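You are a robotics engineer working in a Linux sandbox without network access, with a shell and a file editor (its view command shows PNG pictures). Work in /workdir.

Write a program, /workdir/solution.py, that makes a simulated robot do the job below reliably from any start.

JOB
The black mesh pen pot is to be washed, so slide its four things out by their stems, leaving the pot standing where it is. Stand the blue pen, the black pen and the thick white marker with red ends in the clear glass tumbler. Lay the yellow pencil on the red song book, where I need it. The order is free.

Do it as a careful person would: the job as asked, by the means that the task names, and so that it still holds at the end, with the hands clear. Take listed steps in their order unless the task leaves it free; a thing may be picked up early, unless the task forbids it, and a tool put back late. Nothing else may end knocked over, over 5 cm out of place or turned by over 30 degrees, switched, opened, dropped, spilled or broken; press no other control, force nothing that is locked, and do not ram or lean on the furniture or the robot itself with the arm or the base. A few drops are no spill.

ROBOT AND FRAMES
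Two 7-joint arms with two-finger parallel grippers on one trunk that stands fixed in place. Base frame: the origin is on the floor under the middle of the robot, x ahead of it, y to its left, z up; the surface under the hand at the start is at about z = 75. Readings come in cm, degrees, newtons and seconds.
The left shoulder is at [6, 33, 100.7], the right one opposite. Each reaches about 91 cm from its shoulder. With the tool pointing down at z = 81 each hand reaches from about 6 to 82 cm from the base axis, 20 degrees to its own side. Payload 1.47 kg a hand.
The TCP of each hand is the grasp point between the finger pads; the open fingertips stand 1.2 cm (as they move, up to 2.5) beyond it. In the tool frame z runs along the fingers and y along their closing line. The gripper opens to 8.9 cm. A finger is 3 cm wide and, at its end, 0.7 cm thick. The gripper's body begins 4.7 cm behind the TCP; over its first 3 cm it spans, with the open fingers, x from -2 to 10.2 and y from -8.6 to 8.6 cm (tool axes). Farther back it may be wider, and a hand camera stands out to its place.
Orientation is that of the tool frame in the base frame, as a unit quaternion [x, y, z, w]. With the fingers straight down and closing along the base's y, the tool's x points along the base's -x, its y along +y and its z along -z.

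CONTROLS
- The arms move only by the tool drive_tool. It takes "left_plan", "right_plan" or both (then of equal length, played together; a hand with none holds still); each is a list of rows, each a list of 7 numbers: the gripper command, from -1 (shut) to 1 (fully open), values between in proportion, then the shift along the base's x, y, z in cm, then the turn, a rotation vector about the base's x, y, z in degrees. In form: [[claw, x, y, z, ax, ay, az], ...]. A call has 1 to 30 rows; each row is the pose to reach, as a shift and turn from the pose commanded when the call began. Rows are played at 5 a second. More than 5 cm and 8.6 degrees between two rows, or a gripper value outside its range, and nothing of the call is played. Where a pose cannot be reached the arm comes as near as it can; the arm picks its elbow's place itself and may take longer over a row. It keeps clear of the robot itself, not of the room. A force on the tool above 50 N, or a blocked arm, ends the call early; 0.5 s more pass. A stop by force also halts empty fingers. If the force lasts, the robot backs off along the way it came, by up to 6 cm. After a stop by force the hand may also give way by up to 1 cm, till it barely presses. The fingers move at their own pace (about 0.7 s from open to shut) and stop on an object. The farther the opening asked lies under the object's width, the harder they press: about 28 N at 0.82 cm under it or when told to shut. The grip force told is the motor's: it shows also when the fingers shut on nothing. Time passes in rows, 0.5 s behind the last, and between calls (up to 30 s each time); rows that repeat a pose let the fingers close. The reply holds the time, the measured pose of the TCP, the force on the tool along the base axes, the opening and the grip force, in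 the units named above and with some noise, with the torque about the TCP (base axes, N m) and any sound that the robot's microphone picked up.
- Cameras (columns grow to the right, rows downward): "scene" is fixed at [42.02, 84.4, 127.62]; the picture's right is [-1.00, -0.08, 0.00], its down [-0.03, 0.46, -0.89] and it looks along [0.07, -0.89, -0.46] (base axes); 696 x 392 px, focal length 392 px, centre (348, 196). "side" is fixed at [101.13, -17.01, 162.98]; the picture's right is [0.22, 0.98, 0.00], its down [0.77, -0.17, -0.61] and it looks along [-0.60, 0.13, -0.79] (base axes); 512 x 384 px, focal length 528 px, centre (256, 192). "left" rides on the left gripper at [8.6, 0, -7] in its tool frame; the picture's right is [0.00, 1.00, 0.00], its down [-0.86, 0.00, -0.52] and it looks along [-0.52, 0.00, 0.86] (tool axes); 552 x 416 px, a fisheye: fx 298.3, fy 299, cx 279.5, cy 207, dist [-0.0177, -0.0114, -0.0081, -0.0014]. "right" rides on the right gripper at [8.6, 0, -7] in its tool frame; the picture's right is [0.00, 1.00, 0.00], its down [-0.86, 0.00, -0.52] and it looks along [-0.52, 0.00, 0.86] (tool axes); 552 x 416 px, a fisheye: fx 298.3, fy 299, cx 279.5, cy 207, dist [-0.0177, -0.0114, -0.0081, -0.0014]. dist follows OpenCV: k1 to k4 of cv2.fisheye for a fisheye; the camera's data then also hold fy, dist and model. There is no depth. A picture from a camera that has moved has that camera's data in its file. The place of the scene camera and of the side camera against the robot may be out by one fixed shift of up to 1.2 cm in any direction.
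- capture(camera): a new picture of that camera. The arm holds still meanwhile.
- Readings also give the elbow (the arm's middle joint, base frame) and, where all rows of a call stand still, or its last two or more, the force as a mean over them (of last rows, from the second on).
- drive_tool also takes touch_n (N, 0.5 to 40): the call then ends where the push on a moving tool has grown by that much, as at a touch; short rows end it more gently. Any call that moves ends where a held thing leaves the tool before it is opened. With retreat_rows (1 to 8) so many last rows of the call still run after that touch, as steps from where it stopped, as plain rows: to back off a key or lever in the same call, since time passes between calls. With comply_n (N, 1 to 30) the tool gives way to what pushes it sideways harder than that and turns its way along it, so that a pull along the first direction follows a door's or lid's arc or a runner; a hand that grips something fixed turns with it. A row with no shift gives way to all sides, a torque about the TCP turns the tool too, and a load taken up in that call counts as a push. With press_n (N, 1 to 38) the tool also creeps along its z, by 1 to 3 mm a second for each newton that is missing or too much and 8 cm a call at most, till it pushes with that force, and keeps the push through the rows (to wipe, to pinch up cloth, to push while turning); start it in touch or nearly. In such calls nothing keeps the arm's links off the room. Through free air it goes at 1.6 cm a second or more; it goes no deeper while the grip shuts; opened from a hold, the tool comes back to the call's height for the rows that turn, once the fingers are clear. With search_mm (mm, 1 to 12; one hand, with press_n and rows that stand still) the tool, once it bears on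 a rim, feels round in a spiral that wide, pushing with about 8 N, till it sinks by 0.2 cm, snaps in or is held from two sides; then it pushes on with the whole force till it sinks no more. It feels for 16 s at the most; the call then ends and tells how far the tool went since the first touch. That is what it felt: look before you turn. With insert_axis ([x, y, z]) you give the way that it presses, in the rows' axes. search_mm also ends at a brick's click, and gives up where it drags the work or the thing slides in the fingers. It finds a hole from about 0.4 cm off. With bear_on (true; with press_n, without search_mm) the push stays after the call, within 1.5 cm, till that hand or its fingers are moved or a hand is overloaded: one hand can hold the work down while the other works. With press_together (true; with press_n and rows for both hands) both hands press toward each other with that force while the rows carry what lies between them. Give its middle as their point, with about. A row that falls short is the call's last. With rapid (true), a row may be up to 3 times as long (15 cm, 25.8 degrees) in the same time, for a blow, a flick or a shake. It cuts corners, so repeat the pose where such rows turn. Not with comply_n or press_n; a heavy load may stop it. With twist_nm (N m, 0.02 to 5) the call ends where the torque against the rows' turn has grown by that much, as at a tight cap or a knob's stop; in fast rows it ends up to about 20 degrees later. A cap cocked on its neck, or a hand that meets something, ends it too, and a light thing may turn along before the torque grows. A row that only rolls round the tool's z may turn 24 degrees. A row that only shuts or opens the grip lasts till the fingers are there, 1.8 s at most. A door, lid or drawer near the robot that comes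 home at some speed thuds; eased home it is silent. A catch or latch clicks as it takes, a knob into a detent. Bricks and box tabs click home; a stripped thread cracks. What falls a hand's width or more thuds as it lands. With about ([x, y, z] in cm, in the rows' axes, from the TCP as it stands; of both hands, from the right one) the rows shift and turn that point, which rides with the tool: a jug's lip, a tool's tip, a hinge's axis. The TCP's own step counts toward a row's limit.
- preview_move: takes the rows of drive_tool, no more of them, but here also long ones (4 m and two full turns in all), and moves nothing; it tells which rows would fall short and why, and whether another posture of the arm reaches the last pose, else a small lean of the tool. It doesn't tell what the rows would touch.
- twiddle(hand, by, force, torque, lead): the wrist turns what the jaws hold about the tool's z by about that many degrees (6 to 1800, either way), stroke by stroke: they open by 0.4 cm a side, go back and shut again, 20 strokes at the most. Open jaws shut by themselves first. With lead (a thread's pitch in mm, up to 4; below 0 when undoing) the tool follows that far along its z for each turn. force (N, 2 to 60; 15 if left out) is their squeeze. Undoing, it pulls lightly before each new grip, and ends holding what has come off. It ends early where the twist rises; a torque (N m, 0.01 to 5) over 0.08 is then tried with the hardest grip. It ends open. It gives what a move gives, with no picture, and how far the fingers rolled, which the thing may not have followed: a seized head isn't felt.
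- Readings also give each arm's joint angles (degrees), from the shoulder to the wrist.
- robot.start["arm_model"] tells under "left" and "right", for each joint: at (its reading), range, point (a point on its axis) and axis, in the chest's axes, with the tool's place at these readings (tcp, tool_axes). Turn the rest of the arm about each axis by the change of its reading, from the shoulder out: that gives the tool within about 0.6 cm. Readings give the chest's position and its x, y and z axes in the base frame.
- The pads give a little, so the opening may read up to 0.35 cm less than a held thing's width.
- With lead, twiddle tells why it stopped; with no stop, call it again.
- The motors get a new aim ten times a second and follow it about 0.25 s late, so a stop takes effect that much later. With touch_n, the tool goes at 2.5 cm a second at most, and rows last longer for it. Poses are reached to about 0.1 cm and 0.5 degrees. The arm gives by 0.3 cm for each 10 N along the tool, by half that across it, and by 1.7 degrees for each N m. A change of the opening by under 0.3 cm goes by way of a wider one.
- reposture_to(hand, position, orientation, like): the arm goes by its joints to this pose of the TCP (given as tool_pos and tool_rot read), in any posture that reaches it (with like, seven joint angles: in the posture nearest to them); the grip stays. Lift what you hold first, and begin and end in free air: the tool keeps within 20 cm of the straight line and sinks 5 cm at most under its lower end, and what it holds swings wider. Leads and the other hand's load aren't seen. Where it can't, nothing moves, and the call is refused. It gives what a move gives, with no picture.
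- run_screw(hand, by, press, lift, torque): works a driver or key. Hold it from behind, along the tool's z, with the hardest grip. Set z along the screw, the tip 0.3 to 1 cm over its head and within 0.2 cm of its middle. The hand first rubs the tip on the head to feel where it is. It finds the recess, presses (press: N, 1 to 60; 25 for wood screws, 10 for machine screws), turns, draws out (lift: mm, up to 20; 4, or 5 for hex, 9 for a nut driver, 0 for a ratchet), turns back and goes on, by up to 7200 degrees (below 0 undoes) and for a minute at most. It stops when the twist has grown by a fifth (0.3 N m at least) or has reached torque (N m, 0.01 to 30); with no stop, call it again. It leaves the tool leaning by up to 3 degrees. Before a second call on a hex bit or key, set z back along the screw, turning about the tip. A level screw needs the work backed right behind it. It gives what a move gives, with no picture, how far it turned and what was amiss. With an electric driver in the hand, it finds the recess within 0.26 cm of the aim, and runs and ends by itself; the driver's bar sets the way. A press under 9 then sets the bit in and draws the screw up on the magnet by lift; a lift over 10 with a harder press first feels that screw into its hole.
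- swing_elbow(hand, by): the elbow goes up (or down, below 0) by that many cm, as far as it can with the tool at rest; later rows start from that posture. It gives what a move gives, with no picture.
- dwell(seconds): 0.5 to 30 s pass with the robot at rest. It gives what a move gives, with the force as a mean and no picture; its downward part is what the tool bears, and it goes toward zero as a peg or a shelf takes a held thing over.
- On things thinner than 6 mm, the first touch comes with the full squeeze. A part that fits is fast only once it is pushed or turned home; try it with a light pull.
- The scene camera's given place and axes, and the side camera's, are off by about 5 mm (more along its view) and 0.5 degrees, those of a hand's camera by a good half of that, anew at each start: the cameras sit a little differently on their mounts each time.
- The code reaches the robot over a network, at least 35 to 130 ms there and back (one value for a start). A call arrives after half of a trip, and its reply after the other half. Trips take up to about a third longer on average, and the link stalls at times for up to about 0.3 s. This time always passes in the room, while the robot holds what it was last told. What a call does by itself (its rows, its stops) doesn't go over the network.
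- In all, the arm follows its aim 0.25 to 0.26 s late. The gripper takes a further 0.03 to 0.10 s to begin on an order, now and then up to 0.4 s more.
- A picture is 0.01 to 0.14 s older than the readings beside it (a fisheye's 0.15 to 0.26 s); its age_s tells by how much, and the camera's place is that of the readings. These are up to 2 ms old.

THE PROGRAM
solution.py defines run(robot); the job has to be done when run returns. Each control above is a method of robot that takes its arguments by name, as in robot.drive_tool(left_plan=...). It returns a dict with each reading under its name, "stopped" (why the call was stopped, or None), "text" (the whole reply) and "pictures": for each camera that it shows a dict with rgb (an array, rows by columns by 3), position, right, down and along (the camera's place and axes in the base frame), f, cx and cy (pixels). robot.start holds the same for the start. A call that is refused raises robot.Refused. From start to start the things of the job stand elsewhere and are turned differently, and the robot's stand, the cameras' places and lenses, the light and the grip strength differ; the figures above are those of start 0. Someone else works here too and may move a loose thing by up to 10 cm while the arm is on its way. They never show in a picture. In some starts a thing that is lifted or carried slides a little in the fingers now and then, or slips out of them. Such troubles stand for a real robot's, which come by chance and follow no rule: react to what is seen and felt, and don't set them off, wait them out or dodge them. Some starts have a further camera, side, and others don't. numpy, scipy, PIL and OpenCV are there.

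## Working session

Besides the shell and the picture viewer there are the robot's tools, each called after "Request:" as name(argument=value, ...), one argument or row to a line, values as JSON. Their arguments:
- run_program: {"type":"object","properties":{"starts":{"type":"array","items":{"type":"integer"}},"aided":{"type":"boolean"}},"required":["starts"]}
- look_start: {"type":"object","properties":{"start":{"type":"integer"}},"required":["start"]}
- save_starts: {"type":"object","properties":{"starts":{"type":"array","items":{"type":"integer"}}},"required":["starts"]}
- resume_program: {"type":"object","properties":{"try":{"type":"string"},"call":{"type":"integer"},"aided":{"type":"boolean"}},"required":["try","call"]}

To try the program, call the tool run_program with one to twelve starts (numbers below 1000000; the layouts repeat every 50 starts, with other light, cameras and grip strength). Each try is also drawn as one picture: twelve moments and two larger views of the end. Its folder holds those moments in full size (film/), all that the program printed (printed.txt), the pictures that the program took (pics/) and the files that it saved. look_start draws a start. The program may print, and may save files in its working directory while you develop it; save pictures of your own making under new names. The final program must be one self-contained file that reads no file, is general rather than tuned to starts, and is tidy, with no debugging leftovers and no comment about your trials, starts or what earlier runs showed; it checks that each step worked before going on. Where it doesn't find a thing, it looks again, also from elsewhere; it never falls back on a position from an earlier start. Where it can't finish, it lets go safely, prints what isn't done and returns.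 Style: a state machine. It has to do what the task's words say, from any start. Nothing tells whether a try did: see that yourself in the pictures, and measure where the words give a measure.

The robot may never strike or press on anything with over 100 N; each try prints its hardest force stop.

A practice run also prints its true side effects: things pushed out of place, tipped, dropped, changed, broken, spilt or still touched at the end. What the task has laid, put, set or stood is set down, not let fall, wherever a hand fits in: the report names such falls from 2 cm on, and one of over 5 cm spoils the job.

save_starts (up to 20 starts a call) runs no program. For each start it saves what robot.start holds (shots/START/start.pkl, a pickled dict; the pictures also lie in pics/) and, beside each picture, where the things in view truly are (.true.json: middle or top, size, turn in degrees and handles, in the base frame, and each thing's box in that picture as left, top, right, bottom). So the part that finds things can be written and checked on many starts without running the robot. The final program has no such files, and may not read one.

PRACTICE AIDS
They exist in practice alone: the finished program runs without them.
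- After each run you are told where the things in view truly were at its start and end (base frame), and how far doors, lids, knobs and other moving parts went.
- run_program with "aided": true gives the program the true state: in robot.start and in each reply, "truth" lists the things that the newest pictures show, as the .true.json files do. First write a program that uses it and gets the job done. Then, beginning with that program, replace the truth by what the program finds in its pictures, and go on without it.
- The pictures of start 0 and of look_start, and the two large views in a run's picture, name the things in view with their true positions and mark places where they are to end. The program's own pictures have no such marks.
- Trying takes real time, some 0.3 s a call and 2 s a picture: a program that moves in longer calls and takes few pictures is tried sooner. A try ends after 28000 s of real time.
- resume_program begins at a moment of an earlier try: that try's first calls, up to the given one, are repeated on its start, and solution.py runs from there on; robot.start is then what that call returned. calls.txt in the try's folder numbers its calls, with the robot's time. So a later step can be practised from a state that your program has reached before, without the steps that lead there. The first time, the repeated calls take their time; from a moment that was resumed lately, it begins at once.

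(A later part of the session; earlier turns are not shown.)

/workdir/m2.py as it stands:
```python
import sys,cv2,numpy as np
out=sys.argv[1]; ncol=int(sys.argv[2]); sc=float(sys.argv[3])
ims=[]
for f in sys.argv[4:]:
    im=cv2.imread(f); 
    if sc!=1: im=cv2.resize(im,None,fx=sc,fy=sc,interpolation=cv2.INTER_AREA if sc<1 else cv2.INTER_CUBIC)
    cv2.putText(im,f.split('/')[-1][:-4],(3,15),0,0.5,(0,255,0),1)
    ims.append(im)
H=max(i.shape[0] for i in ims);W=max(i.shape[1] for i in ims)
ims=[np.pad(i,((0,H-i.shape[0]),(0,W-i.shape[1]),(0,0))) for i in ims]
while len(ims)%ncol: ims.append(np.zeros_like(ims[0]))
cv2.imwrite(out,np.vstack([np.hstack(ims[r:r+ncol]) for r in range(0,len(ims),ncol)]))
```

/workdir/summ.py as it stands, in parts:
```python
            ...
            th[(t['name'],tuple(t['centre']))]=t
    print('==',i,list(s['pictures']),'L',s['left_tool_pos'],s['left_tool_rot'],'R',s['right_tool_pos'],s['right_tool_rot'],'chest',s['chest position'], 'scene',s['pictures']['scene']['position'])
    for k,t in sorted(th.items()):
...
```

Request:
run_program(
  starts=[0],
  aided=true,
)

```text
start 0: the program crashed; ended at 6 s after 7 calls; force stops 0; side effects: none; picture: runs/003_start0/film.png
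truly, at the start (base frame, cm): pencil middle [62.8, 3.4, 83.9], turned 151.0 degrees; song book middle [48.2, 27.4, 75.7], turned -52.0 degrees; pen middle [59.9, 2.2, 82.5], turned 92.0 degrees; tumbler middle [56.1, -29.0, 79.6], turned 59.0 degrees; marker pen middle [60.2, 6.6, 82.1], turned 17.0 degrees; pen middle [62.5, 6.3, 82.5], turned -154.0 degrees; pen pot middle [60.0, 5.0, 79.9], turned -90.0 degrees; top c key middle [71.5, 36.6, 81.0], turned to -0.0 degrees (shut 0.0, open 3.0); highest b key middle [70.7, 38.7, 81.0], turned to -0.0 degrees (shut 0.0, open 3.0); highest a key middle [70.6, 41.2, 81.0], turned to -0.0 degrees (shut 0.0, open 3.0)
truly, at the end (base frame, cm): pencil middle [62.8, 3.4, 83.9], turned 151.0 degrees; song book middle [48.2, 27.4, 75.7], turned -52.0 degrees; pen middle [59.9, 2.2, 82.5], turned 92.0 degrees; tumbler middle [56.1, -29.0, 79.6], turned 59.0 degrees; marker pen middle [60.2, 6.6, 82.1], turned 17.0 degrees; pen middle [62.5, 6.3, 82.5], turned -154.0 degrees; pen pot middle [60.0, 5.0, 79.9], turned -90.0 degrees; usb stick middle [77.5, 19.5, 75.4], turned -20.0 degrees; usb stick middle [82.8, 18.2, 75.4], turned -6.0 degrees; top c key middle [71.5, 36.6, 81.0], turned to -0.0 degrees (shut 0.0, open 3.0); highest b key middle [70.7, 38.7, 81.0], turned to -0.0 degrees (shut 0.0, open 3.0); usb stick middle [88.2, 17.0, 75.4], turned 8.0 degrees; highest a sharp key middle [74.1, 39.8, 82.3], turned to -0.0 degrees (shut 0.0, open 3.0); highest a key middle [70.6, 41.2, 81.0], turned to -0.0 degrees (shut 0.0, open 3.0); headphone lead middle [81.5, -13.4, 76.0]; highest g sharp key middle [74.1, 42.4, 82.3], turned to -0.0 degrees (shut 0.0, open 3.0)
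truly, parts that move: top c key turns from 0 (shut) to 3 (open) degrees: -0 at the start, -0 to -0 on the way, -0 at the end; highest b key turns from 0 (shut) to 3 (open) degrees: -0 at the start, -0 to -0 on the way, -0 at the end; highest a key turns from 0 (shut) to 3 (open) degrees: -0 at the start, -0 to -0 on the way, -0 at the end; highest a sharp key turns from 0 (shut) to 3 (open) degrees: -0 at the start, -0 to -0 on the way, -0 at the end; highest g sharp key turns from 0 (shut) to 3 (open) degrees: -0 at the start, -0 to -0 on the way, -0 at the end
view 2.2 right [55.7  5.  98.4] err [-0.05  0.03 -0.06] w 8.91 0.5 F [0.2, -0.1, 1.8] None [49.0, 32.6, -17.2, 70.9, 9.4, 77.9, -147.6] []
   cap right pot [('pencil', [62.8, 3.4, 83.9], 151.0, 96), ('song book', [48.2, 27.4, 75.7], -52.0, 0), ('pen', [59.9, 2.2, 82.5], 92.0, 97), ('tumbler', [56.1, -29.0, 79.6], 59.0, 0), ('marker pen', [60.2, 6.6, 82.1], 17.0, 90), ('pen', [62.5, 6.3, 82.5], -154.0, 91), ('pen pot', [60.0, 5.0, 79.9], -90.0, 0)]
view 5.4 right [60.   9.3 98.4] err [-0.01 -0.05 -0.07] w 8.91 0.1 F [-0.6, -0.3, 0.0] None [43.1, 60.0, -23.3, 23.9, 20.3, 97.6, -56.1] []
   cap right pot [('pencil', [62.8, 3.4, 83.9], 151.0, 96), ('song book', [48.2, 27.4, 75.7], -52.0, 0), ('pen', [59.9, 2.2, 82.5], 92.0, 97), ('tumbler', [56.1, -29.0, 79.6], 59.0, 0), ('marker pen', [60.2, 6.6, 82.1], 17.0, 90), ('pen', [62.5, 6.3, 82.5], -154.0, 91), ('pen pot', [60.0, 5.0, 79.9], -90.0, 0)]
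view 6.2 right [64.3  5.  98.4] err [-4.12  4.09 -0.05] w 8.91 0.1 F [0.1, -0.8, 0.8] None [41.7, 62.2, -22.8, 19.5, 20.4, 99.3, -52.0] []
   cap right pot [('pencil', [62.8, 3.4, 83.9], 151.0, 96), ('song book', [48.2, 27.4, 75.7], -52.0, 0), ('pen', [59.9, 2.2, 82.5], 92.0, 97), ('tumbler', [56.1, -29.0, 79.6], 59.0, 0), ('marker pen', [60.2, 6.6, 82.1], 17.0, 90), ('pen', [62.5, 6.3, 82.5], -154.0, 91), ('pen pot', [60.0, 5.0, 79.9], -90.0, 0)]
Traceback (most recent call last):
  File "solution.py", line 48, in run
    for yaw in (0,-90,-180,-270): view('right',[*xy('pen pot'),84],yaw,tag='pot')
                                  ~~~~^^^^^^^^^^^^^^^^^^^^^^^^^^^^^^^^^^^^^^^^^^^
  File "solution.py", line 46, in view
    move(h,p,yaw,(0,0),g=1.,tag='view'); cap(h,tag)
    ~~~~^^^^^^^^^^^^^^^^^^^^^^^^^^^^^^^
  File "solution.py", line 28, in move
    r=robot.drive_tool(**{h+'_plan':rows},**kw)
Refused: row 1 steps farther than a row can; nothing moved
```

```bash
cd /workdir; cat > devlib.py <<'E'
import numpy as np, cv2, json, glob, pickle
def loadpic(f):
    d=json.load(open(f[:-4]+'.json'))
    d={k:(np.array(v) if isinstance(v,list) else v) for k,v in d.items()}
    d['rgb']=cv2.imread(f)[:,:,::-1].copy()
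    return d
E
cat > cal0.py <<'E'
import numpy as np, cv2, glob, time, sys
from devlib import *
from scipy.spatial.transform import Rotation as Rot
from scipy.optimize import least_squares
def axes(p): return np.array([p['right'],p['down'],p['along']]).T
def proj_cam(p,X):
    r=np.hypot(X[...,0],X[...,1])+1e-9; th=np.arctan2(r,X[...,2]); k=p['dist']; t2=th*th
    td=th*(1+t2*(k[0]+t2*(k[1]+t2*(k[2]+t2*k[3]))))
    return np.stack([p['cx']+p['f']*td*X[...,0]/r,p['cy']+p['fy']*td*X[...,1]/r],-1),th
def ortho(p,x0,y0,n,res,z):
    g=np.mgrid[0:n,0:n].astype(float)*res
    X=np.stack([x0+g[0],y0+g[1],np.full((n,n),z)],-1)
    uv,th=proj_cam(p,(X-p['position'])@axes(p))
    im=cv2.remap(p['rgb'],uv[...,0].astype('f4'),uv[...,1].astype('f4'),cv2.INTER_CUBIC)
    ok=(th<0.92)&(uv[...,0]>3)&(uv[...,0]<548)&(uv[...,1]>3)&(uv[...,1]<385)&((uv[...,1]<250)|(abs(uv[...,0]-p['cx'])<95))
    return im,ok
fs=[f for f in sorted(glob.glob('runs/002_start0/pics/*_'+sys.argv[1]+'.png')) if '016' not in f and '018' not in f]
P=[loadpic(f) for f in fs]
res=0.12; x0,y0=30,-40;n=640
t=time.time()
sift=cv2.SIFT_create(contrastThreshold=0.008,nfeatures=1500)
F=[];ims=[]
for p in P:
    im,ok=ortho(p,x0,y0,n,res,75.)
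    g=cv2.cvtColor(im,cv2.COLOR_RGB2GRAY)
    m=cv2.erode(ok.astype('u1'),np.ones((9,9)))
    kp=sift.detect(g,m)
    seen=set();k2=[]
    for k in kp:
        if k.pt in seen: continue
        seen.add(k.pt);k.angle=0;k2.append(k)
    kp,de=sift.compute(g,k2)
    pts=np.array([[x0+k.pt[1]*res,y0+k.pt[0]*res,75.] for k in kp])
    F.append((pts,de)); ims.append(im*ok[...,None])
M=[]
for i in range(len(P)):
    for j in range(i):
        a,b=F[i],F[j]
        D=np.linalg.norm(a[0][:,None,:2]-b[0][None,:,:2],axis=2)
        S=np.sqrt(np.maximum((a[1]**2).sum(1)[:,None]+(b[1]**2).sum(1)[None]-2*a[1]@b[1].T,0)); S[D>3]=1e3
        bj=S.argmin(1); s=np.sort(S,1)
        good=np.nonzero((s[:,0]<220)&(s[:,0]<0.75*s[:,1])&(S.argmin(0)[bj]==np.arange(len(bj))))[0]
        for g in good:
            ra=(a[0][g]-P[i]['position'])@axes(P[i]); rb=(b[0][bj[g]]-P[j]['position'])@axes(P[j])
            M.append((i,j,ra/np.linalg.norm(ra),rb/np.linalg.norm(rb)))
        print(i,j,len(good),end='; ')
print(time.time()-t)
I=np.array([m[0] for m in M]);J=np.array([m[1] for m in M]);RA=np.array([m[2] for m in M]);RB=np.array([m[3] for m in M])
A=np.array([axes(p) for p in P]);C=np.array([p['position'] for p in P])
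def hit(x,I,R):
    d=np.einsum('nij,nj->ni',A[I],Rot.from_rotvec(x[3:6],degrees=True).apply(R)); c=C[I]+A[I]@x[:3]
    return (c+d*((75+x[6]-c[:,2])/d[:,2])[:,None])[:,:2]
def f(x): return np.r_[((hit(x,I,RA)-hit(x,J,RB))/0.08).ravel(),x[:3]/0.3,x[3:6]/0.3,x[6]/0.5]
r=least_squares(f,np.zeros(7),loss='soft_l1'); r=least_squares(f,r.x,loss='cauchy')
print(np.round(r.x,3),len(M),'med before',np.median(abs(f(np.zeros(7))))*.08,'after',np.median(abs(f(r.x)))*.08)
print('sd',np.round(np.sqrt(np.diag(np.linalg.inv(r.jac.T@r.jac))),3))
cv2.imwrite('v/a.png',np.hstack(ims[:3])[:,:,::-1])
E
python3 cal0.py left; python3 cal0.py right
```

```text
1 0 52; 2 0 44; 2 1 45; 3 0 54; 3 1 62; 3 2 60; 0.725499153137207
[-0.163  0.006 -0.037 -0.266  0.165 -0.285  0.165] 317 med before 0.19371278951714999 after 0.10667097639772294
sd [0.046 0.04  0.032 0.037 0.058 0.035 0.041]
1 0 53; 2 0 64; 2 1 45; 3 0 38; 3 1 72; 3 2 24; 4 0 46; 4 1 61; 4 2 35; 4 3 104; 5 0 26; 5 1 8; 5 2 10; 5 3 6; 5 4 16; 6 0 22; 6 1 13; 6 2 6; 6 3 13; 6 4 9; 6 5 25; 1.0968711376190186
[ 0.29  -0.449  0.065 -0.079  0.093  0.304 -0.194] 696 med before 0.3364005568309203 after 0.27005989006059394
sd [0.03  0.031 0.031 0.023 0.03  0.024 0.031]
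```

```bash
cd /workdir; mkdir -p src; cat > src/kin.py <<'E'
import numpy as np, cv2, pickle, time
from scipy.spatial.transform import Rotation

UP = np.array([0.0, 0.0, 1.0])
TOOL_DOWN = np.diag([-1.0, 1.0, -1.0])
CAMERA_AT = np.array([8.6, 0.0, -7.0])
CAMERA_LOOKS = np.array([-0.517, 0.0, 0.856])
FULL_OPENING = 8.9

def unit(v):
    v = np.asarray(v, float)
    return v / (np.linalg.norm(v, axis=-1, keepdims=True) + 1e-12)

def turn(vector):
    vector = np.asarray(vector, float)
    return Rotation.from_rotvec(vector.reshape(-1, 3), degrees=True).as_matrix().reshape(vector.shape + (3,))

def turn_between(start, end):
    delta = end @ np.swapaxes(start, -1, -2)
    return Rotation.from_matrix(delta.reshape(-1, 3, 3)).as_rotvec(degrees=True).reshape(delta.shape[:-1])

def tool_axes(yaw, tilt):
    return turn([0, 0, yaw]) @ turn([0, -tilt, 0]) @ TOOL_DOWN

class Arm:
    def __init__(self, start, side):
        model = start["arm_model"][side]
        chest, frame = np.array(start["chest position"]), np.array(start["chest axes"])
        self.mirror = 1.0 if side == "right" else -1.0
        self.at = np.array(model["at"])
        self.points = np.array(model["point"]) @ frame + chest
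        self.axes = unit(np.array(model["axis"]) @ frame)
        self.tcp = np.array(model["tcp"]) @ frame + chest
        self.tool = Rotation.from_matrix((np.array(model["tool_axes"]) @ frame).T).as_matrix()

    def forward(self, q):
        n = len(q)
        rot, shift = np.tile(np.eye(3), (n, 1, 1)), np.zeros((n, 3))
        axes, points = np.empty((n, 7, 3)), np.empty((n, 7, 3))
        for i in range(7):
            axes[:, i], points[:, i] = rot @ self.axes[i], rot @ self.points[i] + shift
            rot = rot @ turn((q[:, i] - self.at[i])[:, None] * self.axes[i])
            shift = points[:, i] - rot @ self.points[i]
        tcp = rot @ self.tcp + shift
        linear = np.radians(np.cross(axes, tcp[:, None] - points))
        return tcp, rot @ self.tool, np.concatenate([linear, axes / 3], 2).transpose(0, 2, 1)

    def solve(self, p, R, seed=None):
        fresh = seed is None
        if fresh:
            wrist = p - 25 * R[:, :, 2] - self.points[0]
            q = np.tile([0.0, 10, 0, 90, 0, 80, 0], (len(p), 1))
            q[:, 0] = self.mirror * np.degrees(np.arctan2(wrist[:, 1], wrist[:, 0]))
            _, R0, J = self.forward(q)
            q[:, 6] = 3 * (turn_between(R0, R) * J[:, 3:, 6]).sum(1)
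        else:
            q = np.array(np.broadcast_to(seed, (len(p), 7)))
        for _ in range(25):
            p0, R0, J = self.forward(q)
            error = np.concatenate([p - p0, turn_between(R0, R) / 3], 1)
            J[:, :, 2] = 0
            step = (J.transpose(0, 2, 1) @ np.linalg.solve(J @ J.transpose(0, 2, 1) + 1e-3 * np.eye(6), error[..., None]))[..., 0]
            q += step / np.maximum(1, np.abs(step).max(1, keepdims=True) / 20)
            if np.abs(step).max() < 0.05:
                break
        if fresh:
            q[:, 6] = (q[:, 6] + 180) % 360 - 180
        margin = np.minimum(q - [-100, -60, -175, 45, -130, 18, -168], [130, 100, 175, 165, 130, 135, 168] - q).min(1)
        return q, np.where(np.abs(error).max(1) < 0.3, margin, -99.0)
E
cat > src/exp2.py <<'E'
def run(robot):
    st=robot.start; S={'r':st}; log=[]
    arms={h:Arm(st,h) for h in ('left','right')}
    G={'left':1.,'right':1.}
    def pose(h): return np.array(S['r'][h+'_tool_pos']), Rotation.from_quat(S['r'][h+'_tool_rot']).as_matrix()
    def gw(w): return float(np.clip(w/8.9*2-1,-1,1))
    def drive(h,way,w=None,step=3.5,settle=0,tag='',**kw):
        if w is not None: G[h]=gw(w)
        P=[];a=pose(h)
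        for b in way:
            rv=turn_between(a[1],b[1]); n=int(max(1,np.ceil(np.linalg.norm(b[0]-a[0])/step),np.ceil(np.linalg.norm(rv)/7.5)))
            P+=[(a[0]+(b[0]-a[0])*t,turn(rv*t)@a[1]) for t in np.arange(1,n+1)/n]; a=b
        P+=[P[-1]]*settle
        for k in range(0,len(P),30):
            p0,R0=pose(h)
            rows=[[float(x) for x in [G[h],*(p-p0),*turn_between(R0,R)]] for p,R in P[k:k+30]]
            r=robot.drive_tool(**{h+'_plan':rows},**kw); S['r']=r
            if r['stopped']: break
        p,R=pose(h)
        print(tag,r['time'],h,np.round(p,1),'err',np.round(p-b[0],2),np.round(np.linalg.norm(turn_between(R,b[1])),1),'w',r[h+'_gripper_width'],r['stopped'],r[h+'_joint angles'],[l for l in r['text'].split('\n') if not l.startswith(('left','right','chest','time'))])
        log.append(('move',h,tag,{k:v for k,v in r.items() if k!='pictures'}))
        return r
    def travel(h,p,R,q,**kw):
        q0=np.array(S['r'][h+'_joint angles']); q0=arms[h].solve(*[x[None] for x in pose(h)],q0*[1,1,0,1,1,1,1]+[q0[2],0,0,0,0,0,0])[0][0]
        n=int(np.ceil(np.abs(q-q0).max()/14))+1
        ps,Rs,_=arms[h].forward(q0+(q-q0)*(np.arange(1,n)/n)[:,None]) if n>1 else ([],[],0)
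        zmin=min(p[2],pose(h)[0][2])
        for x in ps: x[2]=max(x[2],zmin)
        print('   want',np.round(q,0))
        return drive(h,list(zip(ps,Rs))+[(p,R)],**kw)
    T={}
    def cap(c,tag=''):
        r=robot.capture(camera=c); log.append(('cap',c,tag,r,S['r']))
        for t in r['truth']: T[t['name']]=t
    for t in st['truth']: T[t['name']]=t
    def xy(n): return np.array(T[n]['centre'][:2]) if n in T else np.array(T['marker pen']['centre'][:2])-[.2,1.65]
    def campose(target,az,el,D):
        R=tool_axes(az,58.9-el); return np.array(target)-R@(CAMERA_LOOKS*D+CAMERA_AT),R
    def view(h,target,az,el,D,tag,w=8.9):
        p,R=campose(target,az,el,D); q,m=arms[h].solve(p[None],R[None])
        if m[0]<0: print('skip',h,az,el,np.round(q),m); return
        travel(h,p,R,q[0],settle=2,w=w,tag=tag); cap(h,tag)
    def park(h):
        s=-arms[h].mirror; p=np.array([36,s*36,110.]);R=tool_axes(s*35,0); q,m=arms[h].solve(p[None],R[None])
        travel(h,p,R,q[0],tag='park'); return p,R,q[0]
    for h in ('left','right'):
        s=-arms[h].mirror; p=np.array([38,s*30,110.]);R=tool_axes(s*30,0); q,m=arms[h].solve(p[None],R[None])
        r=robot.reposture_to(hand=h,position=p.tolist(),orientation=Rotation.from_matrix(R).as_quat().tolist(),like=q[0].tolist()); S['r']=r
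        print(h,r['time'],np.round(q),r[h+'_joint angles'],r[h+'_tool_pos'])
    for h in ('left','right'):
        s=-arms[h].mirror
        view(h,[54,s*32,75],s*35,72,42,'survey')
        view(h,[54,s*10,75],0,72,42,'survey')
        for az,el in ((-10,50),(35,45),(75,50),(-55,50),(-100,50),(-150,65)):
            view(h,[*xy('pen pot'),85],s*az,el,25,'pot')
        if h=='right':
            for az,el in ((30,50),(90,50),(150,60),(-90,50),(-30,65)): view(h,[*xy('tumbler'),84],az,el,25,'tumbler')
        park(h)
    # look at the right gripper with the left camera
    p=np.array([48,-4,100.])
    for yaw,w in ((-90,3.),(0,3.),(-90,8.9)):
        R=tool_axes(yaw,0); q,m=arms['right'].solve(p[None],R[None]); travel('right',p,R,q[0],w=w,settle=2,tag='show')
        view('left',p+[0,0,0],-80,5,26,'gripper'); cap('right','self')
    pickle.dump((st,log),open('log.pkl','wb'))
E
cat src/kin.py src/exp2.py > solution.py; python3 - <<'E'
exec(open('src/kin.py').read())
st=pickle.load(open('shots/0/start.pkl','rb'))
for h in ('left','right'):
    a=Arm(st,h); s=-a.mirror
    p=np.array([[38,s*30,110.],[55.7,-5*s,98.4],[60,0,89]]);R=np.array([tool_axes(s*30,0),tool_axes(0,0),tool_axes(s*10,55)])
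    t=time.time();print(a.solve(p,R),time.time()-t)
print(Arm(st,'right').forward(np.array([[49.0, 32.6, -17.2, 70.9, 9.4, 77.9, -147.6],[43.1, 60.0, -23.3, 23.9, 20.3, 97.6, -56.1]]))[0])
E
```

```text
(array([[ 5.33599671e+00, -2.99715664e+01,  0.00000000e+00,
         1.22911170e+02,  3.35621751e-03,  8.70687656e+01,
        -1.44650917e+02],
       [ 3.74001613e+01,  3.15775159e+01,  0.00000000e+00,
         7.08897224e+01,  1.96655536e-03,  7.75411292e+01,
        -1.42585735e+02],
       [ 4.01831212e+01,  2.36088114e+01,  0.00000000e+00,
         1.11986934e+02, -8.75645867e+01,  3.90428380e+01,
        -5.85913747e+01]]), array([23.3490826 , 25.41426499, 21.04283797])) 0.0020148754119873047
(array([[ 5.38733828e+00, -2.99406376e+01,  0.00000000e+00,
         1.22902172e+02,  3.74820411e-03,  8.70450593e+01,
        -1.44619280e+02],
       [ 3.74264910e+01,  3.16501462e+01,  0.00000000e+00,
         7.07806573e+01,  2.68774484e-03,  7.75757885e+01,
        -1.42581954e+02],
       [ 4.02053829e+01,  2.36324394e+01,  0.00000000e+00,
         1.11948801e+02, -8.75420108e+01,  3.90415848e+01,
        -5.86157103e+01]]), array([23.38072041, 25.4180462 , 21.04158477])) 0.001651763916015625
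[[55.66790366  4.99259189 98.25089695]
 [59.98128759  9.29588011 98.33799889]]
```

Request:
run_program(
  starts=[0],
  aided=true,
)

```text
start 0: the program ran to its end; ended at 108 s after 60 calls; force stops 0; side effects: none; picture: runs/004_start0/film.png
truly, at the start (base frame, cm): pencil middle [62.8, 3.4, 83.9], turned 151.0 degrees; song book middle [48.2, 27.4, 75.7], turned -52.0 degrees; pen middle [59.9, 2.2, 82.5], turned 92.0 degrees; tumbler middle [56.1, -29.0, 79.6], turned 59.0 degrees; marker pen middle [60.2, 6.6, 82.1], turned 17.0 degrees; pen middle [62.5, 6.3, 82.5], turned -154.0 degrees; pen pot middle [60.0, 5.0, 79.9], turned -90.0 degrees; top c key middle [71.5, 36.6, 81.0], turned to -0.0 degrees (shut 0.0, open 3.0); highest b key middle [70.7, 38.7, 81.0], turned to -0.0 degrees (shut 0.0, open 3.0); highest a key middle [70.6, 41.2, 81.0], turned to -0.0 degrees (shut 0.0, open 3.0)
truly, at the end (base frame, cm): pencil middle [62.8, 3.4, 83.9], turned 151.0 degrees; song book middle [48.2, 27.4, 75.7], turned -52.0 degrees; pen middle [59.9, 2.2, 82.5], turned 92.0 degrees; tumbler middle [56.1, -29.0, 79.6], turned 59.0 degrees; marker pen middle [60.2, 6.6, 82.1], turned 17.0 degrees; pen middle [62.5, 6.3, 82.5], turned -154.0 degrees; pen pot middle [60.0, 5.0, 79.9], turned -90.0 degrees; headphone lead middle [81.5, -13.4, 76.0]; top c key middle [71.5, 36.6, 81.0], turned to -0.0 degrees (shut 0.0, open 3.0); usb stick middle [77.5, 19.5, 75.4], turned -20.0 degrees; highest b key middle [70.7, 38.7, 81.0], turned to -0.0 degrees (shut 0.0, open 3.0)
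truly, parts that move: top c key turns from 0 (shut) to 3 (open) degrees: -0 at the start, -0 to -0 on the way, -0 at the end; highest b key turns from 0 (shut) to 3 (open) degrees: -0 at the start, -0 to -0 on the way, -0 at the end; highest a key turns from 0 (shut) to 3 (open) degrees: -0 at the start, -0 to -0 on the way, -0 at the end; highest a sharp key turns from 0 (shut) to 3 (open) degrees: -0 at the start, -0 to -0 on the way, -0 at the end; highest g key turns from 0 (shut) to 3 (open) degrees: -0 at the start, -0 to -0 on the way, -0 at the end; highest g sharp key turns from 0 (shut) to 3 (open) degrees: -0 at the start, -0 to -0 on the way, -0 at the end; highest f key turns from 0 (shut) to 3 (open) degrees: -0 at the start, -0 to -0 on the way, -0 at the end; highest f sharp key turns from 0 (shut) to 3 (open) degrees: -0 at the start, -0 to -0 on the way, -0 at the end
right [56.3 -0.4 98.4] err [ 0.05 -0.05 -0.16] 0.1 w 8.91 None [60.1, 21.4, -34.1, 92.3, 17.7, 62.7, 146.5] []
   want [ 27.  31.   0.  72.   9.  74. 105.]
pot 58.9 right [61.1 -1.5 98.6] err [-0.02 -0.06  0.06] 0.2 w 8.91 None [42.7, 32.9, -23.8, 71.8, 22.1, 76.5, 97.5] []
   want [35. 43.  0. 51. -6. 84. 65.]
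pot 61.5 right [62.4  3.6 99.8] err [ 0.01 -0.03 -0.01] 0.2 w 8.91 None [43.6, 44.1, -17.8, 50.5, 7.1, 84.0, 60.1] []
   want [ -1. -10.   0. 129.   6.  54. 146.]
tumbler 66.7 right [ 50.4 -32.   97.6] err [-0.11  0.26  0.06] 0.1 w 8.91 None [40.2, -13.8, -38.3, 129.0, -5.4, 54.1, 155.1] []
   want [ -7.   6.   0. 108.  10.  67.  80.]
tumbler 70.2 right [ 56.2 -35.7  97.6] err [ 0.15 -0.21 -0.01] 0.3 w 8.91 None [40.8, 10.3, -51.0, 107.4, 18.0, 68.5, 73.3] []
   want [  2.  11.   0. 100.  -1.  68.  33.]
tumbler 73.2 right [ 59.5 -30.9  98.4] err [-0.1   0.08 -0.05] 0.2 w 8.91 None [38.7, 14.5, -40.6, 100.1, 9.4, 68.2, 25.6] []
   want [ 16.   9.   0. 104.  -9.  69. -71.]
tumbler 77.8 right [ 56.1 -22.6  97.5] err [ 0.01 -0.09 -0.02] 0.4 w 8.91 None [36.1, 10.3, -22.4, 103.7, -5.1, 69.1, -74.4] []
   want [   5.    5.    0.  106.    4.   73. -146.]
tumbler 81.6 right [ 53.6 -27.6  98.9] err [-0.05  0.02  0.15] 0.7 w 8.91 None [24.6, 5.4, -20.8, 106.3, 6.0, 73.8, -147.7] []
   want [  -6.  -34.    0.  126.    0.   88. -151.]
park 83.9 right [ 36.1 -35.9 109.7] err [ 0.12  0.06 -0.32] 0.6 w 8.91 None [24.3, -36.6, -20.0, 125.6, -12.0, 89.5, -137.3] []
   want [ 35.   7.   0. 103.   0.  70. -55.]
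show 88.1 right [ 48.2  -4.1 100. ] err [ 0.19 -0.09  0.05] 0.4 w 2.95 None [33.2, 6.8, 1.3, 103.3, -0.4, 69.9, -55.0] []
   want [  9. -19.   0. 137.  62.  59.  76.]
gripper 97.0 left [ 45.4  10.9 105. ] err [ 0.08 -0.04 -0.08] 0.5 w 8.87 None [9.8, -19.0, -0.4, 136.8, 62.5, 59.3, 75.9] []
   want [  35.    7.    0.  103.    0.   70. -145.]
show 101.2 right [ 47.8  -3.9 100.2] err [-0.23  0.12  0.19] 0.3 w 2.95 None [28.2, 6.6, 7.0, 103.2, -0.8, 70.4, -144.7] []
   want [  9. -19.   0. 137.  62.  59.  76.]
gripper 102.6 left [ 45.4  10.9 105.1] err [ 0.01 -0.02  0.  ] 0.3 w 8.87 None [9.7, -19.4, -0.2, 136.9, 62.2, 59.1, 76.9] []
   want [ 35.   7.   0. 103.   0.  70. -55.]
show 106.9 right [ 48.  -4. 100.] err [-0.05  0.01  0.01] 0.2 w 8.89 None [31.0, 6.6, 3.9, 103.6, -0.5, 69.8, -55.2] []
   want [  9. -19.   0. 137.  62.  59.  76.]
gripper 108.3 left [ 45.3  10.9 105.1] err [-0.09 -0.01  0.01] 0.3 w 8.87 None [9.7, -19.6, -0.2, 137.1, 62.2, 59.1, 76.9] []
```

```bash
cd /workdir; head -32 runs/004_start0/printed.txt | cut -c1-150; cat > cal1.py <<'E'
import re
src=open('cal0.py').read()
src=src.replace("fs=[f for f in sorted(glob.glob('runs/002_start0/pics/*_'+sys.argv[1]+'.png')) if '016' not in f and '018' not in f]\nP=[loadpic(f) for f in fs]",
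"st,log=pickle.load(open(sys.argv[2]+'/log.pkl','rb'));P=[e[3]['pictures'][sys.argv[1]] for e in log if e[0]=='cap' and e[1]==sys.argv[1] and e[2] in ('survey','pot')]").replace("print(i,j,len(good),end='; ')","pass")
exec(src)
e=np.linalg.norm(hit(r.x,I,RA)-hit(r.x,J,RB),axis=1)
print([round(float(np.median(e[(I==k)|(J==k)])),2) for k in range(len(P))])
E
python3 cal1.py left runs/004_start0; python3 cal1.py right runs/004_start0; python3 m2.py v/a.png 3 1 $(ls runs/004_start0/pics/*.png | tail -6 | grep left) $(ls runs/004_start0/pics/*.png | tail -6 | grep right | head -1)  $(ls runs/004_start0/pics/*.png | grep right | sed -n 2,3p)
```

```text
left 2.4 [[   5.  -30.    0.  123.    0.   87. -145.]] [5.9, -29.9, -0.3, 122.9, -0.2, 87.0, -144.3] [38.02, 29.96, 109.98]
right 4.1 [[   5.  -30.    0.  123.    0.   87. -145.]] [5.6, -30.1, -0.1, 123.0, -0.2, 86.9, -144.5] [37.95, -30.01, 110.03]
   want [   2.   -1.    0.  101.    8.   90. -144.]
survey 5.9 left [ 48.9  28.6 106.1] err [-0.03  0.11 -0.05] 0.2 w 8.87 None [5.5, -0.6, -4.0, 100.9, 7.7, 90.3, -144.2] []
   want [  26.   10.    0.   88.    6.   94. -154.]
survey 8.1 left [ 47.8   9.8 106.3] err [ 0.05 -0.24  0.09] 0.4 w 8.87 None [18.1, 10.2, 9.1, 87.5, 4.2, 93.9, -153.1] []
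   want [  31.    8.    0.  107.   -4.   57. -158.]
pot 9.9 left [53.6  6.3 98.3] err [-0.04  0.2  -0.25] 0.4 w 8.87 None [20.4, 8.1, 10.6, 106.8, -5.6, 57.5, -156.4] []
   want [  39.   17.    0.   95.  -15.   65. -100.]
pot 12.9 left [53.8  0.6 98.1] err [ 0.05 -0.03  0.19] 0.3 w 8.87 None [31.7, 17.2, 8.6, 94.5, -17.7, 65.6, -98.1] []
   want [ 36.  35.   0.  65.  -8.  83. -67.]
pot 15.5 left [58.3 -1.4 98.6] err [-0.01 -0.07  0.05] 0.3 w 8.87 None [34.2, 35.8, 3.8, 63.6, -10.6, 84.5, -66.4] []
   want [ 23.   9.   0. 105.   6.  59. 145.]
pot 23.9 left [56.3 10.4 98.4] err [ 0.04  0.08 -0.16] 0.3 w 8.87 None [48.4, 10.3, -27.9, 104.9, 11.4, 58.7, 141.1] []
   want [18. 22.  0. 85.  9. 71. 95.]
pot 26.9 left [61.2 11.4 98.7] err [0.08 0.02 0.1 ] 0.4 w 8.87 None [35.1, 23.7, -21.5, 84.7, 17.9, 72.8, 89.9] []
   want [27. 27.  0. 76. -5. 73. 58.]
pot 29.5 left [62.3  6.2 99.8] err [-0.14 -0.23  0.03] 0.4 w 8.87 None [38.1, 28.5, -15.0, 75.2, 2.2, 74.0, 54.4] []
   want [  -6.  -34.    0.  126.    0.   88. -151.]
park 37.1 left [ 36.  36. 110.] err [ 0.01 -0.01  0.05] 0.2 w 8.87 None [33.4, -38.9, -25.6, 124.6, -15.7, 91.6, -132.4] []
   want [   2.   -1.    0.  101.    8.   90. -144.]
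survey 38.9 right [ 49.  -28.5 106. ] err [ 0.05 -0.02 -0.19] 0.4 w 8.91 None [5.3, -0.5, -3.8, 101.1, 8.1, 90.1, -144.1] []
   want [  26.   10.    0.   88.    6.   94. -154.]
survey 41.1 right [ 47.8 -10.  106.3] err [-0.02 -0.02  0.11] 0.3 w 8.91 None [17.7, 10.2, 9.1, 87.4, 4.2, 94.3, -153.0] []
   want [  39.   19.    0.   91.   -5.   62. -149.]
pot 43.7 right [53.7  3.8 98.7] err [ 0.09 -0.08  0.16] 0.4 w 8.91 None [27.6, 19.6, 13.8, 91.0, -10.4, 62.6, -145.8] []
   want [ 46.  32.   0.  72. -14.  74. -95.]
pot 46.7 right [53.6  9.4 97.8] err [-0.18  0.03 -0.19] 0.1 w 8.91 None [42.1, 32.0, 6.5, 72.8, -17.9, 74.2, -92.6] []
skip right -75.0 50 [[ 43.  58.   0.  26.  -8.  97. -63.]] [-99.]
   want [ 32.  18.   0.  93.   4.  61. 155.]
pot 55.9 right [56.3 -0.4 98.4] err [ 0.05 -0.05 -0.16] 0.1 w 8.91 None [60.1, 21.4, -34.1, 92.3, 17.7, 62.7, 146.5] []
   want [ 27.  31.   0.  72.   9.  74. 105.]
1.5851802825927734
[-0.285  0.045 -0.025 -0.176  0.337 -0.254  0.155] 1865 med before 0.23462183222652477 after 0.14851286250473805
sd [0.011 0.02  0.015 0.018 0.016 0.018 0.025]
[0.45, 0.39, 0.29, 0.61, 0.43, 0.21, 0.27, 0.52]
1.0673432350158691
[-0.021  0.588 -0.143  0.482  0.237 -0.148  0.475] 728 med before 0.2339357774301618 after 0.21401032732241454
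sd [0.022 0.035 0.032 0.033 0.027 0.029 0.043]
[0.22, 0.37, 0.32, 0.36, 0.36, 0.39, 0.44]
```

View /workdir/v/a.png

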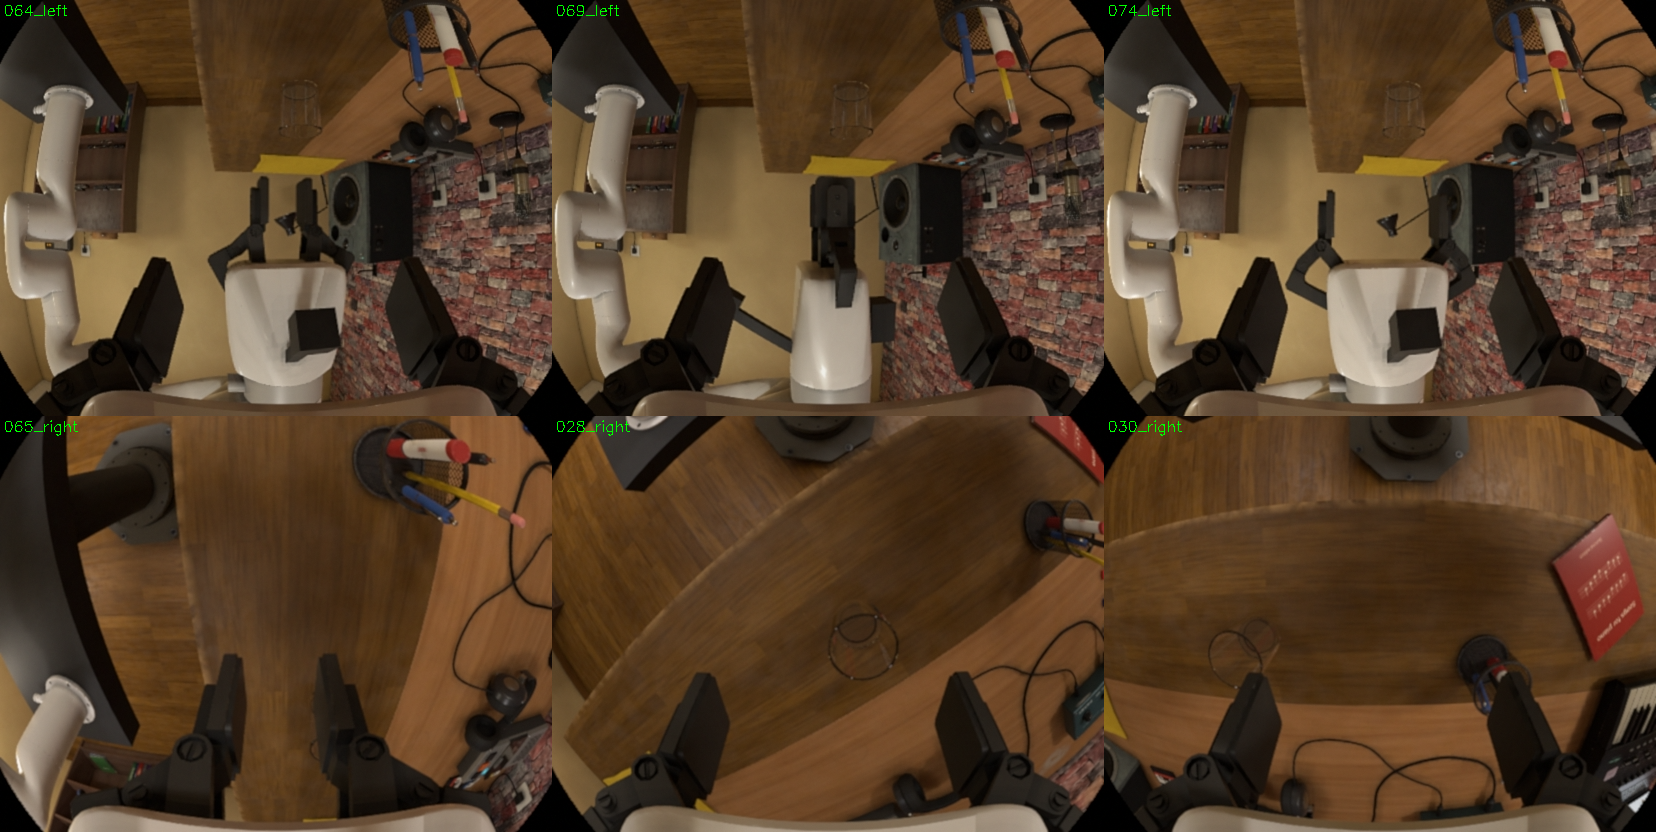

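```bash
cd /workdir; cat >> cal1.py <<'E'
def rays(x,I,R): return C[I]+A[I]@x[:3], np.einsum('nij,nj->ni',A[I],Rot.from_rotvec(x[3:6],degrees=True).apply(R))
def g(x,full=False):
    c1,d1=rays(x,I,RA);c2,d2=rays(x,J,RB);n=np.cross(d1,d2);nn=np.linalg.norm(n,axis=1)
    e=((c2-c1)*n).sum(1)/nn
    if full:
        t=(np.cross(c2-c1,d2)*n).sum(1)/nn**2
        return e,c1+d1*t[:,None]
    return np.r_[e/0.05,x[:3]/0.3,x[3:6]/0.3]
r=least_squares(g,np.zeros(6),loss='soft_l1'); r=least_squares(g,r.x,loss='cauchy')
e,X=g(r.x,True)
print('epi',np.round(r.x,3),np.median(abs(g(np.zeros(6),True)[0])),np.median(abs(e)),'sd',np.round(np.sqrt(np.diag(np.linalg.inv(r.jac.T@r.jac))),3))
print([round(float(np.median(abs(e)[(I==k)|(J==k)])),2) for k in range(len(P))])
print(np.histogram(X[:,2],bins=np.arange(73,79,0.25))[0])
E
python3 cal1.py left runs/004_start0; python3 cal1.py right runs/004_start0; python3 - <<'E'
import pickle,numpy as np
from scipy.spatial.transform import Rotation as Rot
st,log=pickle.load(open('runs/004_start0/log.pkl','rb'))
for e in log:
    if e[0]=='cap' and e[1]=='right':
        p=e[3]['pictures']['right'];r=e[4];R=Rot.from_quat(r['right_tool_rot']).as_matrix()
        print(np.round(R.T@(p['position']-r['right_tool_pos']),2),np.round(R.T@p['along'],4),np.round(R.T@p['right'],4),p['age_s'])
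E
```

```text
1.5983808040618896
[-0.285  0.045 -0.025 -0.176  0.337 -0.254  0.155] 1865 med before 0.23462183222652477 after 0.14851286250473805
sd [0.011 0.02  0.015 0.018 0.016 0.018 0.025]
[0.45, 0.39, 0.29, 0.61, 0.43, 0.21, 0.27, 0.52]
epi [-0.254 -0.035 -0.035 -0.26   0.299 -0.213] 0.13001513004831922 0.05950034741763704 sd [0.01  0.017 0.012 0.017 0.014 0.014]
[0.06, 0.05, 0.06, 0.04, 0.07, 0.07, 0.07, 0.06]
[ 10  11  20  15  23  53  69 275 364 136 113  85  74 384  85  15  14   7
   5  14   7   2   6]
1.0993947982788086
[-0.021  0.588 -0.143  0.482  0.237 -0.148  0.475] 728 med before 0.2339357774301618 after 0.21401032732241454
sd [0.022 0.035 0.032 0.033 0.027 0.029 0.043]
[0.22, 0.37, 0.32, 0.36, 0.36, 0.39, 0.44]
epi [ 0.028  0.138  0.116 -0.118  0.161  0.006] 0.09561268246707158 0.05913229527986276 sd [0.019 0.03  0.022 0.03  0.022 0.03 ]
[0.07, 0.05, 0.07, 0.07, 0.05, 0.06, 0.06]
[  2   7   9   6   9  20  26  62 135  46  44  33  44 140  67  14   9   4
   3   3   2   0   0]
[ 8.73 -0.04 -6.94] [-5.168e-01 -5.000e-04  8.560e-01] [-0.0024  1.     -0.001 ] 0.208
[ 8.71 -0.01 -6.92] [-5.183e-01  7.000e-04  8.553e-01] [-7.0e-04  1.0e+00 -1.1e-03] 0.218
[ 8.75  0.04 -6.95] [-5.185e-01  3.000e-04  8.550e-01] [-4.e-04  1.e+00 -6.e-04] 0.205
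[ 8.77 -0.05 -6.99] [-5.178e-01  1.000e-04  8.554e-01] [-0.0015  1.     -0.0011] 0.202
[ 8.68  0.11 -6.99] [-5.184e-01  4.000e-04  8.551e-01] [-5.0000e-04  1.0001e+00 -7.0000e-04] 0.216
[ 8.58  0.11 -6.98] [-5.164e-01 -8.000e-04  8.563e-01] [-6.e-04  1.e+00  6.e-04] 0.226
[ 8.53  0.03 -6.99] [-5.168e-01 -7.000e-04  8.560e-01] [-1.1e-03  1.0e+00  2.0e-04] 0.213
[ 8.68  0.08 -6.97] [-5.175e-01 -5.000e-04  8.557e-01] [-1.4e-03  1.0e+00 -2.0e-04] 0.2
[ 8.61  0.12 -6.95] [-0.5188 -0.0017  0.8549] [-9.0e-04  1.0e+00  1.4e-03] 0.221
[ 8.54  0.03 -6.98] [-5.174e-01 -7.000e-04  8.557e-01] [1.e-04 1.e+00 9.e-04] 0.208
[ 8.64 -0.09 -6.97] [-0.5147 -0.0023  0.8573] [-3.1e-03  1.0e+00  7.0e-04] 0.218
[ 8.72 -0.04 -6.93] [-0.5173  0.0009  0.8559] [ 2.e-04  1.e+00 -9.e-04] 0.218
[ 8.65 -0.12 -6.97] [-5.171e-01  2.000e-04  8.559e-01] [-0.0016  1.     -0.0012] 0.203
[ 8.73  0.02 -6.97] [-0.5183  0.001   0.8552] [-8.0e-04  1.0e+00 -1.6e-03] 0.2
[ 8.64 -0.15 -6.95] [-0.5166  0.001   0.8562] [-0.      1.     -0.0013] 0.217
```

```bash
cd /workdir; python3 - <<'E'
import pickle,numpy as np,cv2
st,log=pickle.load(open('runs/004_start0/log.pkl','rb'))
P=[e[3]['pictures'][e[1]]['rgb'] for e in log if e[0]=='cap' and e[2]=='pot']
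ims=[cv2.resize(P[i][110:350,200:360],None,fx=2.5,fy=2.5,interpolation=cv2.INTER_CUBIC) for i in (1,3,5,7)]
cv2.imwrite('v/a.png',np.hstack(ims)[:,:,::-1])
for i in range(20):
    s=pickle.load(open(f'shots/{i}/start.pkl','rb'))
    o=[]
    for c in ('left','right'):
        p=s['pictures'][c];im=p['rgb']
        o.append((np.median(im[130:200,150:400].reshape(-1,3),0).astype(int).tolist(),np.median(im[405:414,200:350].reshape(-1,3),0).astype(int).tolist(),p['f'],p['cx'],p['cy']))
    print(i,o)
E
```

```text
0 [([95, 50, 25], [117, 96, 73], 298.3, 279.5, 207.0), ([88, 58, 28], [113, 88, 59], 298.3, 279.5, 207.0)]
1 [([87, 48, 24], [112, 91, 69], 298.3, 279.5, 207.0), ([75, 51, 24], [78, 59, 49], 298.3, 279.5, 207.0)]
2 [([99, 63, 31], [131, 100, 82], 298.3, 279.5, 207.0), ([89, 61, 30], [130, 112, 84], 298.3, 279.5, 207.0)]
3 [([127, 84, 43], [159, 118, 96], 298.3, 279.5, 207.0), ([88, 60, 31], [135, 117, 91], 298.3, 279.5, 207.0)]
4 [([94, 58, 29], [140, 113, 95], 298.3, 279.5, 207.0), ([99, 65, 32], [128, 99, 68], 298.3, 279.5, 207.0)]
5 [([79, 47, 24], [111, 100, 84], 298.3, 279.5, 207.0), ([75, 50, 24], [93, 66, 57], 298.3, 279.5, 207.0)]
6 [([102, 60, 30], [136, 115, 94], 298.3, 279.5, 207.0), ([77, 49, 23], [110, 86, 62], 298.3, 279.5, 207.0)]
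7 [([87, 50, 23], [103, 75, 59], 298.3, 279.5, 207.0), ([78, 52, 24], [152, 137, 113], 298.3, 279.5, 207.0)]
8 [([89, 45, 23], [92, 63, 52], 298.3, 279.5, 207.0), ([74, 49, 24], [94, 76, 51], 298.3, 279.5, 207.0)]
9 [([103, 60, 29], [121, 83, 70], 298.3, 279.5, 207.0), ([86, 56, 28], [115, 93, 68], 298.3, 279.5, 207.0)]
10 [([88, 51, 24], [110, 89, 68], 298.3, 279.5, 207.0), ([87, 59, 29], [106, 86, 59], 298.3, 279.5, 207.0)]
11 [([72, 35, 18], [113, 105, 91], 298.3, 279.5, 207.0), ([71, 48, 24], [102, 83, 63], 298.3, 279.5, 207.0)]
12 [([80, 44, 22], [116, 95, 74], 298.3, 279.5, 207.0), ([76, 51, 26], [129, 110, 89], 298.3, 279.5, 207.0)]
13 [([80, 38, 19], [142, 124, 102], 298.3, 279.5, 207.0), ([62, 42, 21], [114, 99, 78], 298.3, 279.5, 207.0)]
14 [([128, 46, 24], [169, 142, 117], 298.3, 279.5, 207.0), ([104, 65, 31], [143, 105, 70], 298.3, 279.5, 207.0)]
15 [([82, 49, 24], [85, 57, 47], 298.3, 279.5, 207.0), ([70, 47, 22], [114, 99, 73], 298.3, 279.5, 207.0)]
16 [([101, 60, 28], [151, 134, 112], 298.3, 279.5, 207.0), ([78, 51, 23], [109, 85, 55], 298.3, 279.5, 207.0)]
17 [([87, 42, 21], [100, 74, 62], 298.3, 279.5, 207.0), ([85, 55, 26], [107, 87, 59], 298.3, 279.5, 207.0)]
18 [([107, 56, 28], [177, 156, 135], 298.3, 279.5, 207.0), ([71, 45, 21], [121, 101, 79], 298.3, 279.5, 207.0)]
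19 [([105, 68, 34], [151, 136, 114], 298.3, 279.5, 207.0), ([93, 65, 31], [116, 99, 71], 298.3, 279.5, 207.0)]
```

View /workdir/v/a.png

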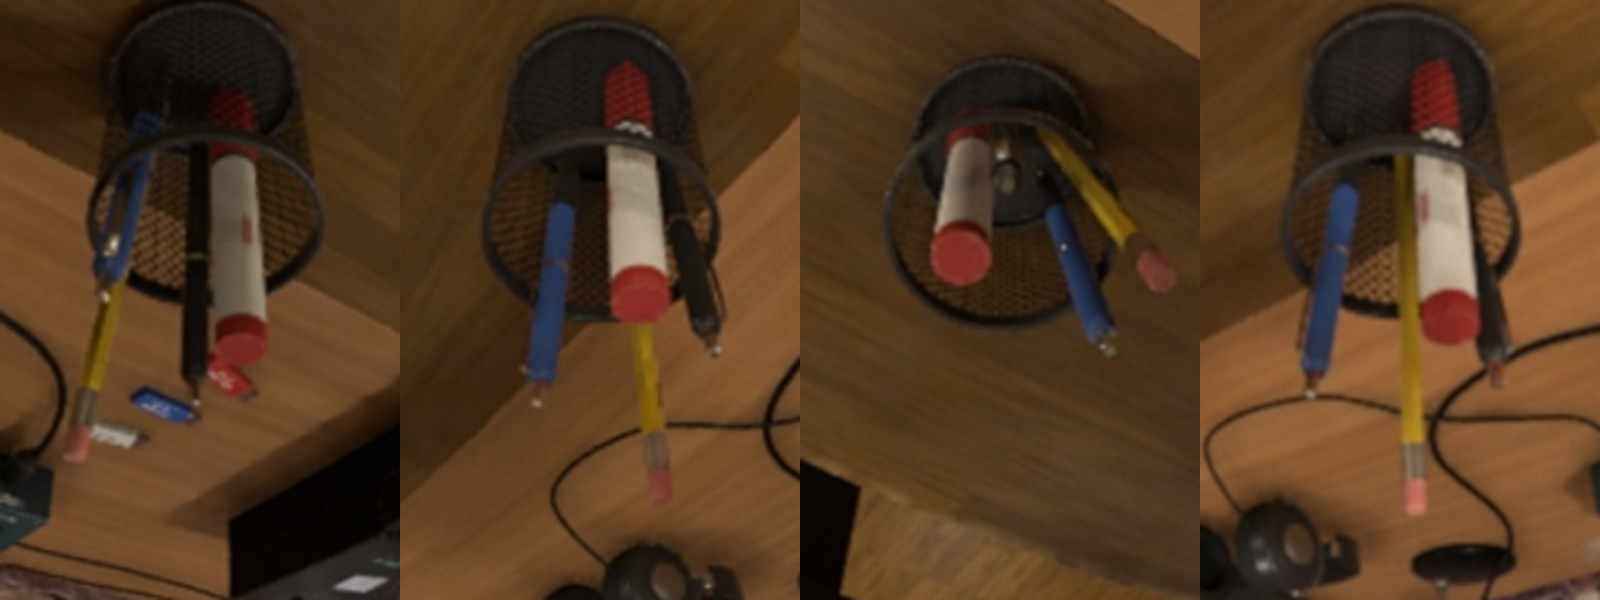

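```bash
cd /workdir; cat > prof.py <<'E'
import pickle,numpy as np,cv2
exec(open('cal0.py').read().split('fs=[')[0])
from scipy.spatial.transform import Rotation as Rot
st,log=pickle.load(open('runs/004_start0/log.pkl','rb'))
P=[dict(e[3]['pictures'][e[1]],h=e[1]) for e in log if e[0]=='cap' and e[2] in('pot','gripper')]
cal={'left':np.array([-0.254,-0.035,-0.035,-0.26,0.299,-0.213]),'right':np.array([0.028,0.138,0.116,-0.118,0.161,0.006])}
rods={'pencil':([62.8,3.4,83.9],151,6,17.2),'blue':([59.9,2.2,82.5],92,7,14.2),'black':([62.5,6.3,82.5],-154,1,14.2),'marker':([60.2,6.65,82.1],0,0,13.5)}
out=[]
for n,(c,yaw,t,L) in rods.items():
    d=np.array([np.cos(np.radians(yaw))*np.sin(np.radians(t)),np.sin(np.radians(yaw))*np.sin(np.radians(t)),-np.cos(np.radians(t))])
    top=np.array(c)-d*L/2; row=[]
    for p in P[:12]:
        x=cal[p['h']];A=axes(p);C=p['position']+A@x[:3];A=A@Rot.from_rotvec(x[3:],degrees=True).as_matrix()
        v=np.cross(d,c-C);v/=np.linalg.norm(v)
        s=np.arange(-2,18,0.05);u=np.arange(-1.6,1.6,0.05)
        X=top+s[:,None,None]*d+u[None,:,None]*v
        uv,_=proj_cam(p,(X-C)@A)
        im=cv2.remap(p['rgb'],uv[...,0].astype('f4'),uv[...,1].astype('f4'),cv2.INTER_CUBIC)
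        im[40::20,:3]=255; im[40::100,:8]=255; im[:30,32]=(0,255,0)
        row.append(im)
    out.append(np.hstack(row))
cv2.imwrite('v/a.png',np.vstack([np.hstack(out[:2]),np.hstack(out[2:])])[:,:,::-1])
E
python3 prof.py
```

```text
(no output)
```

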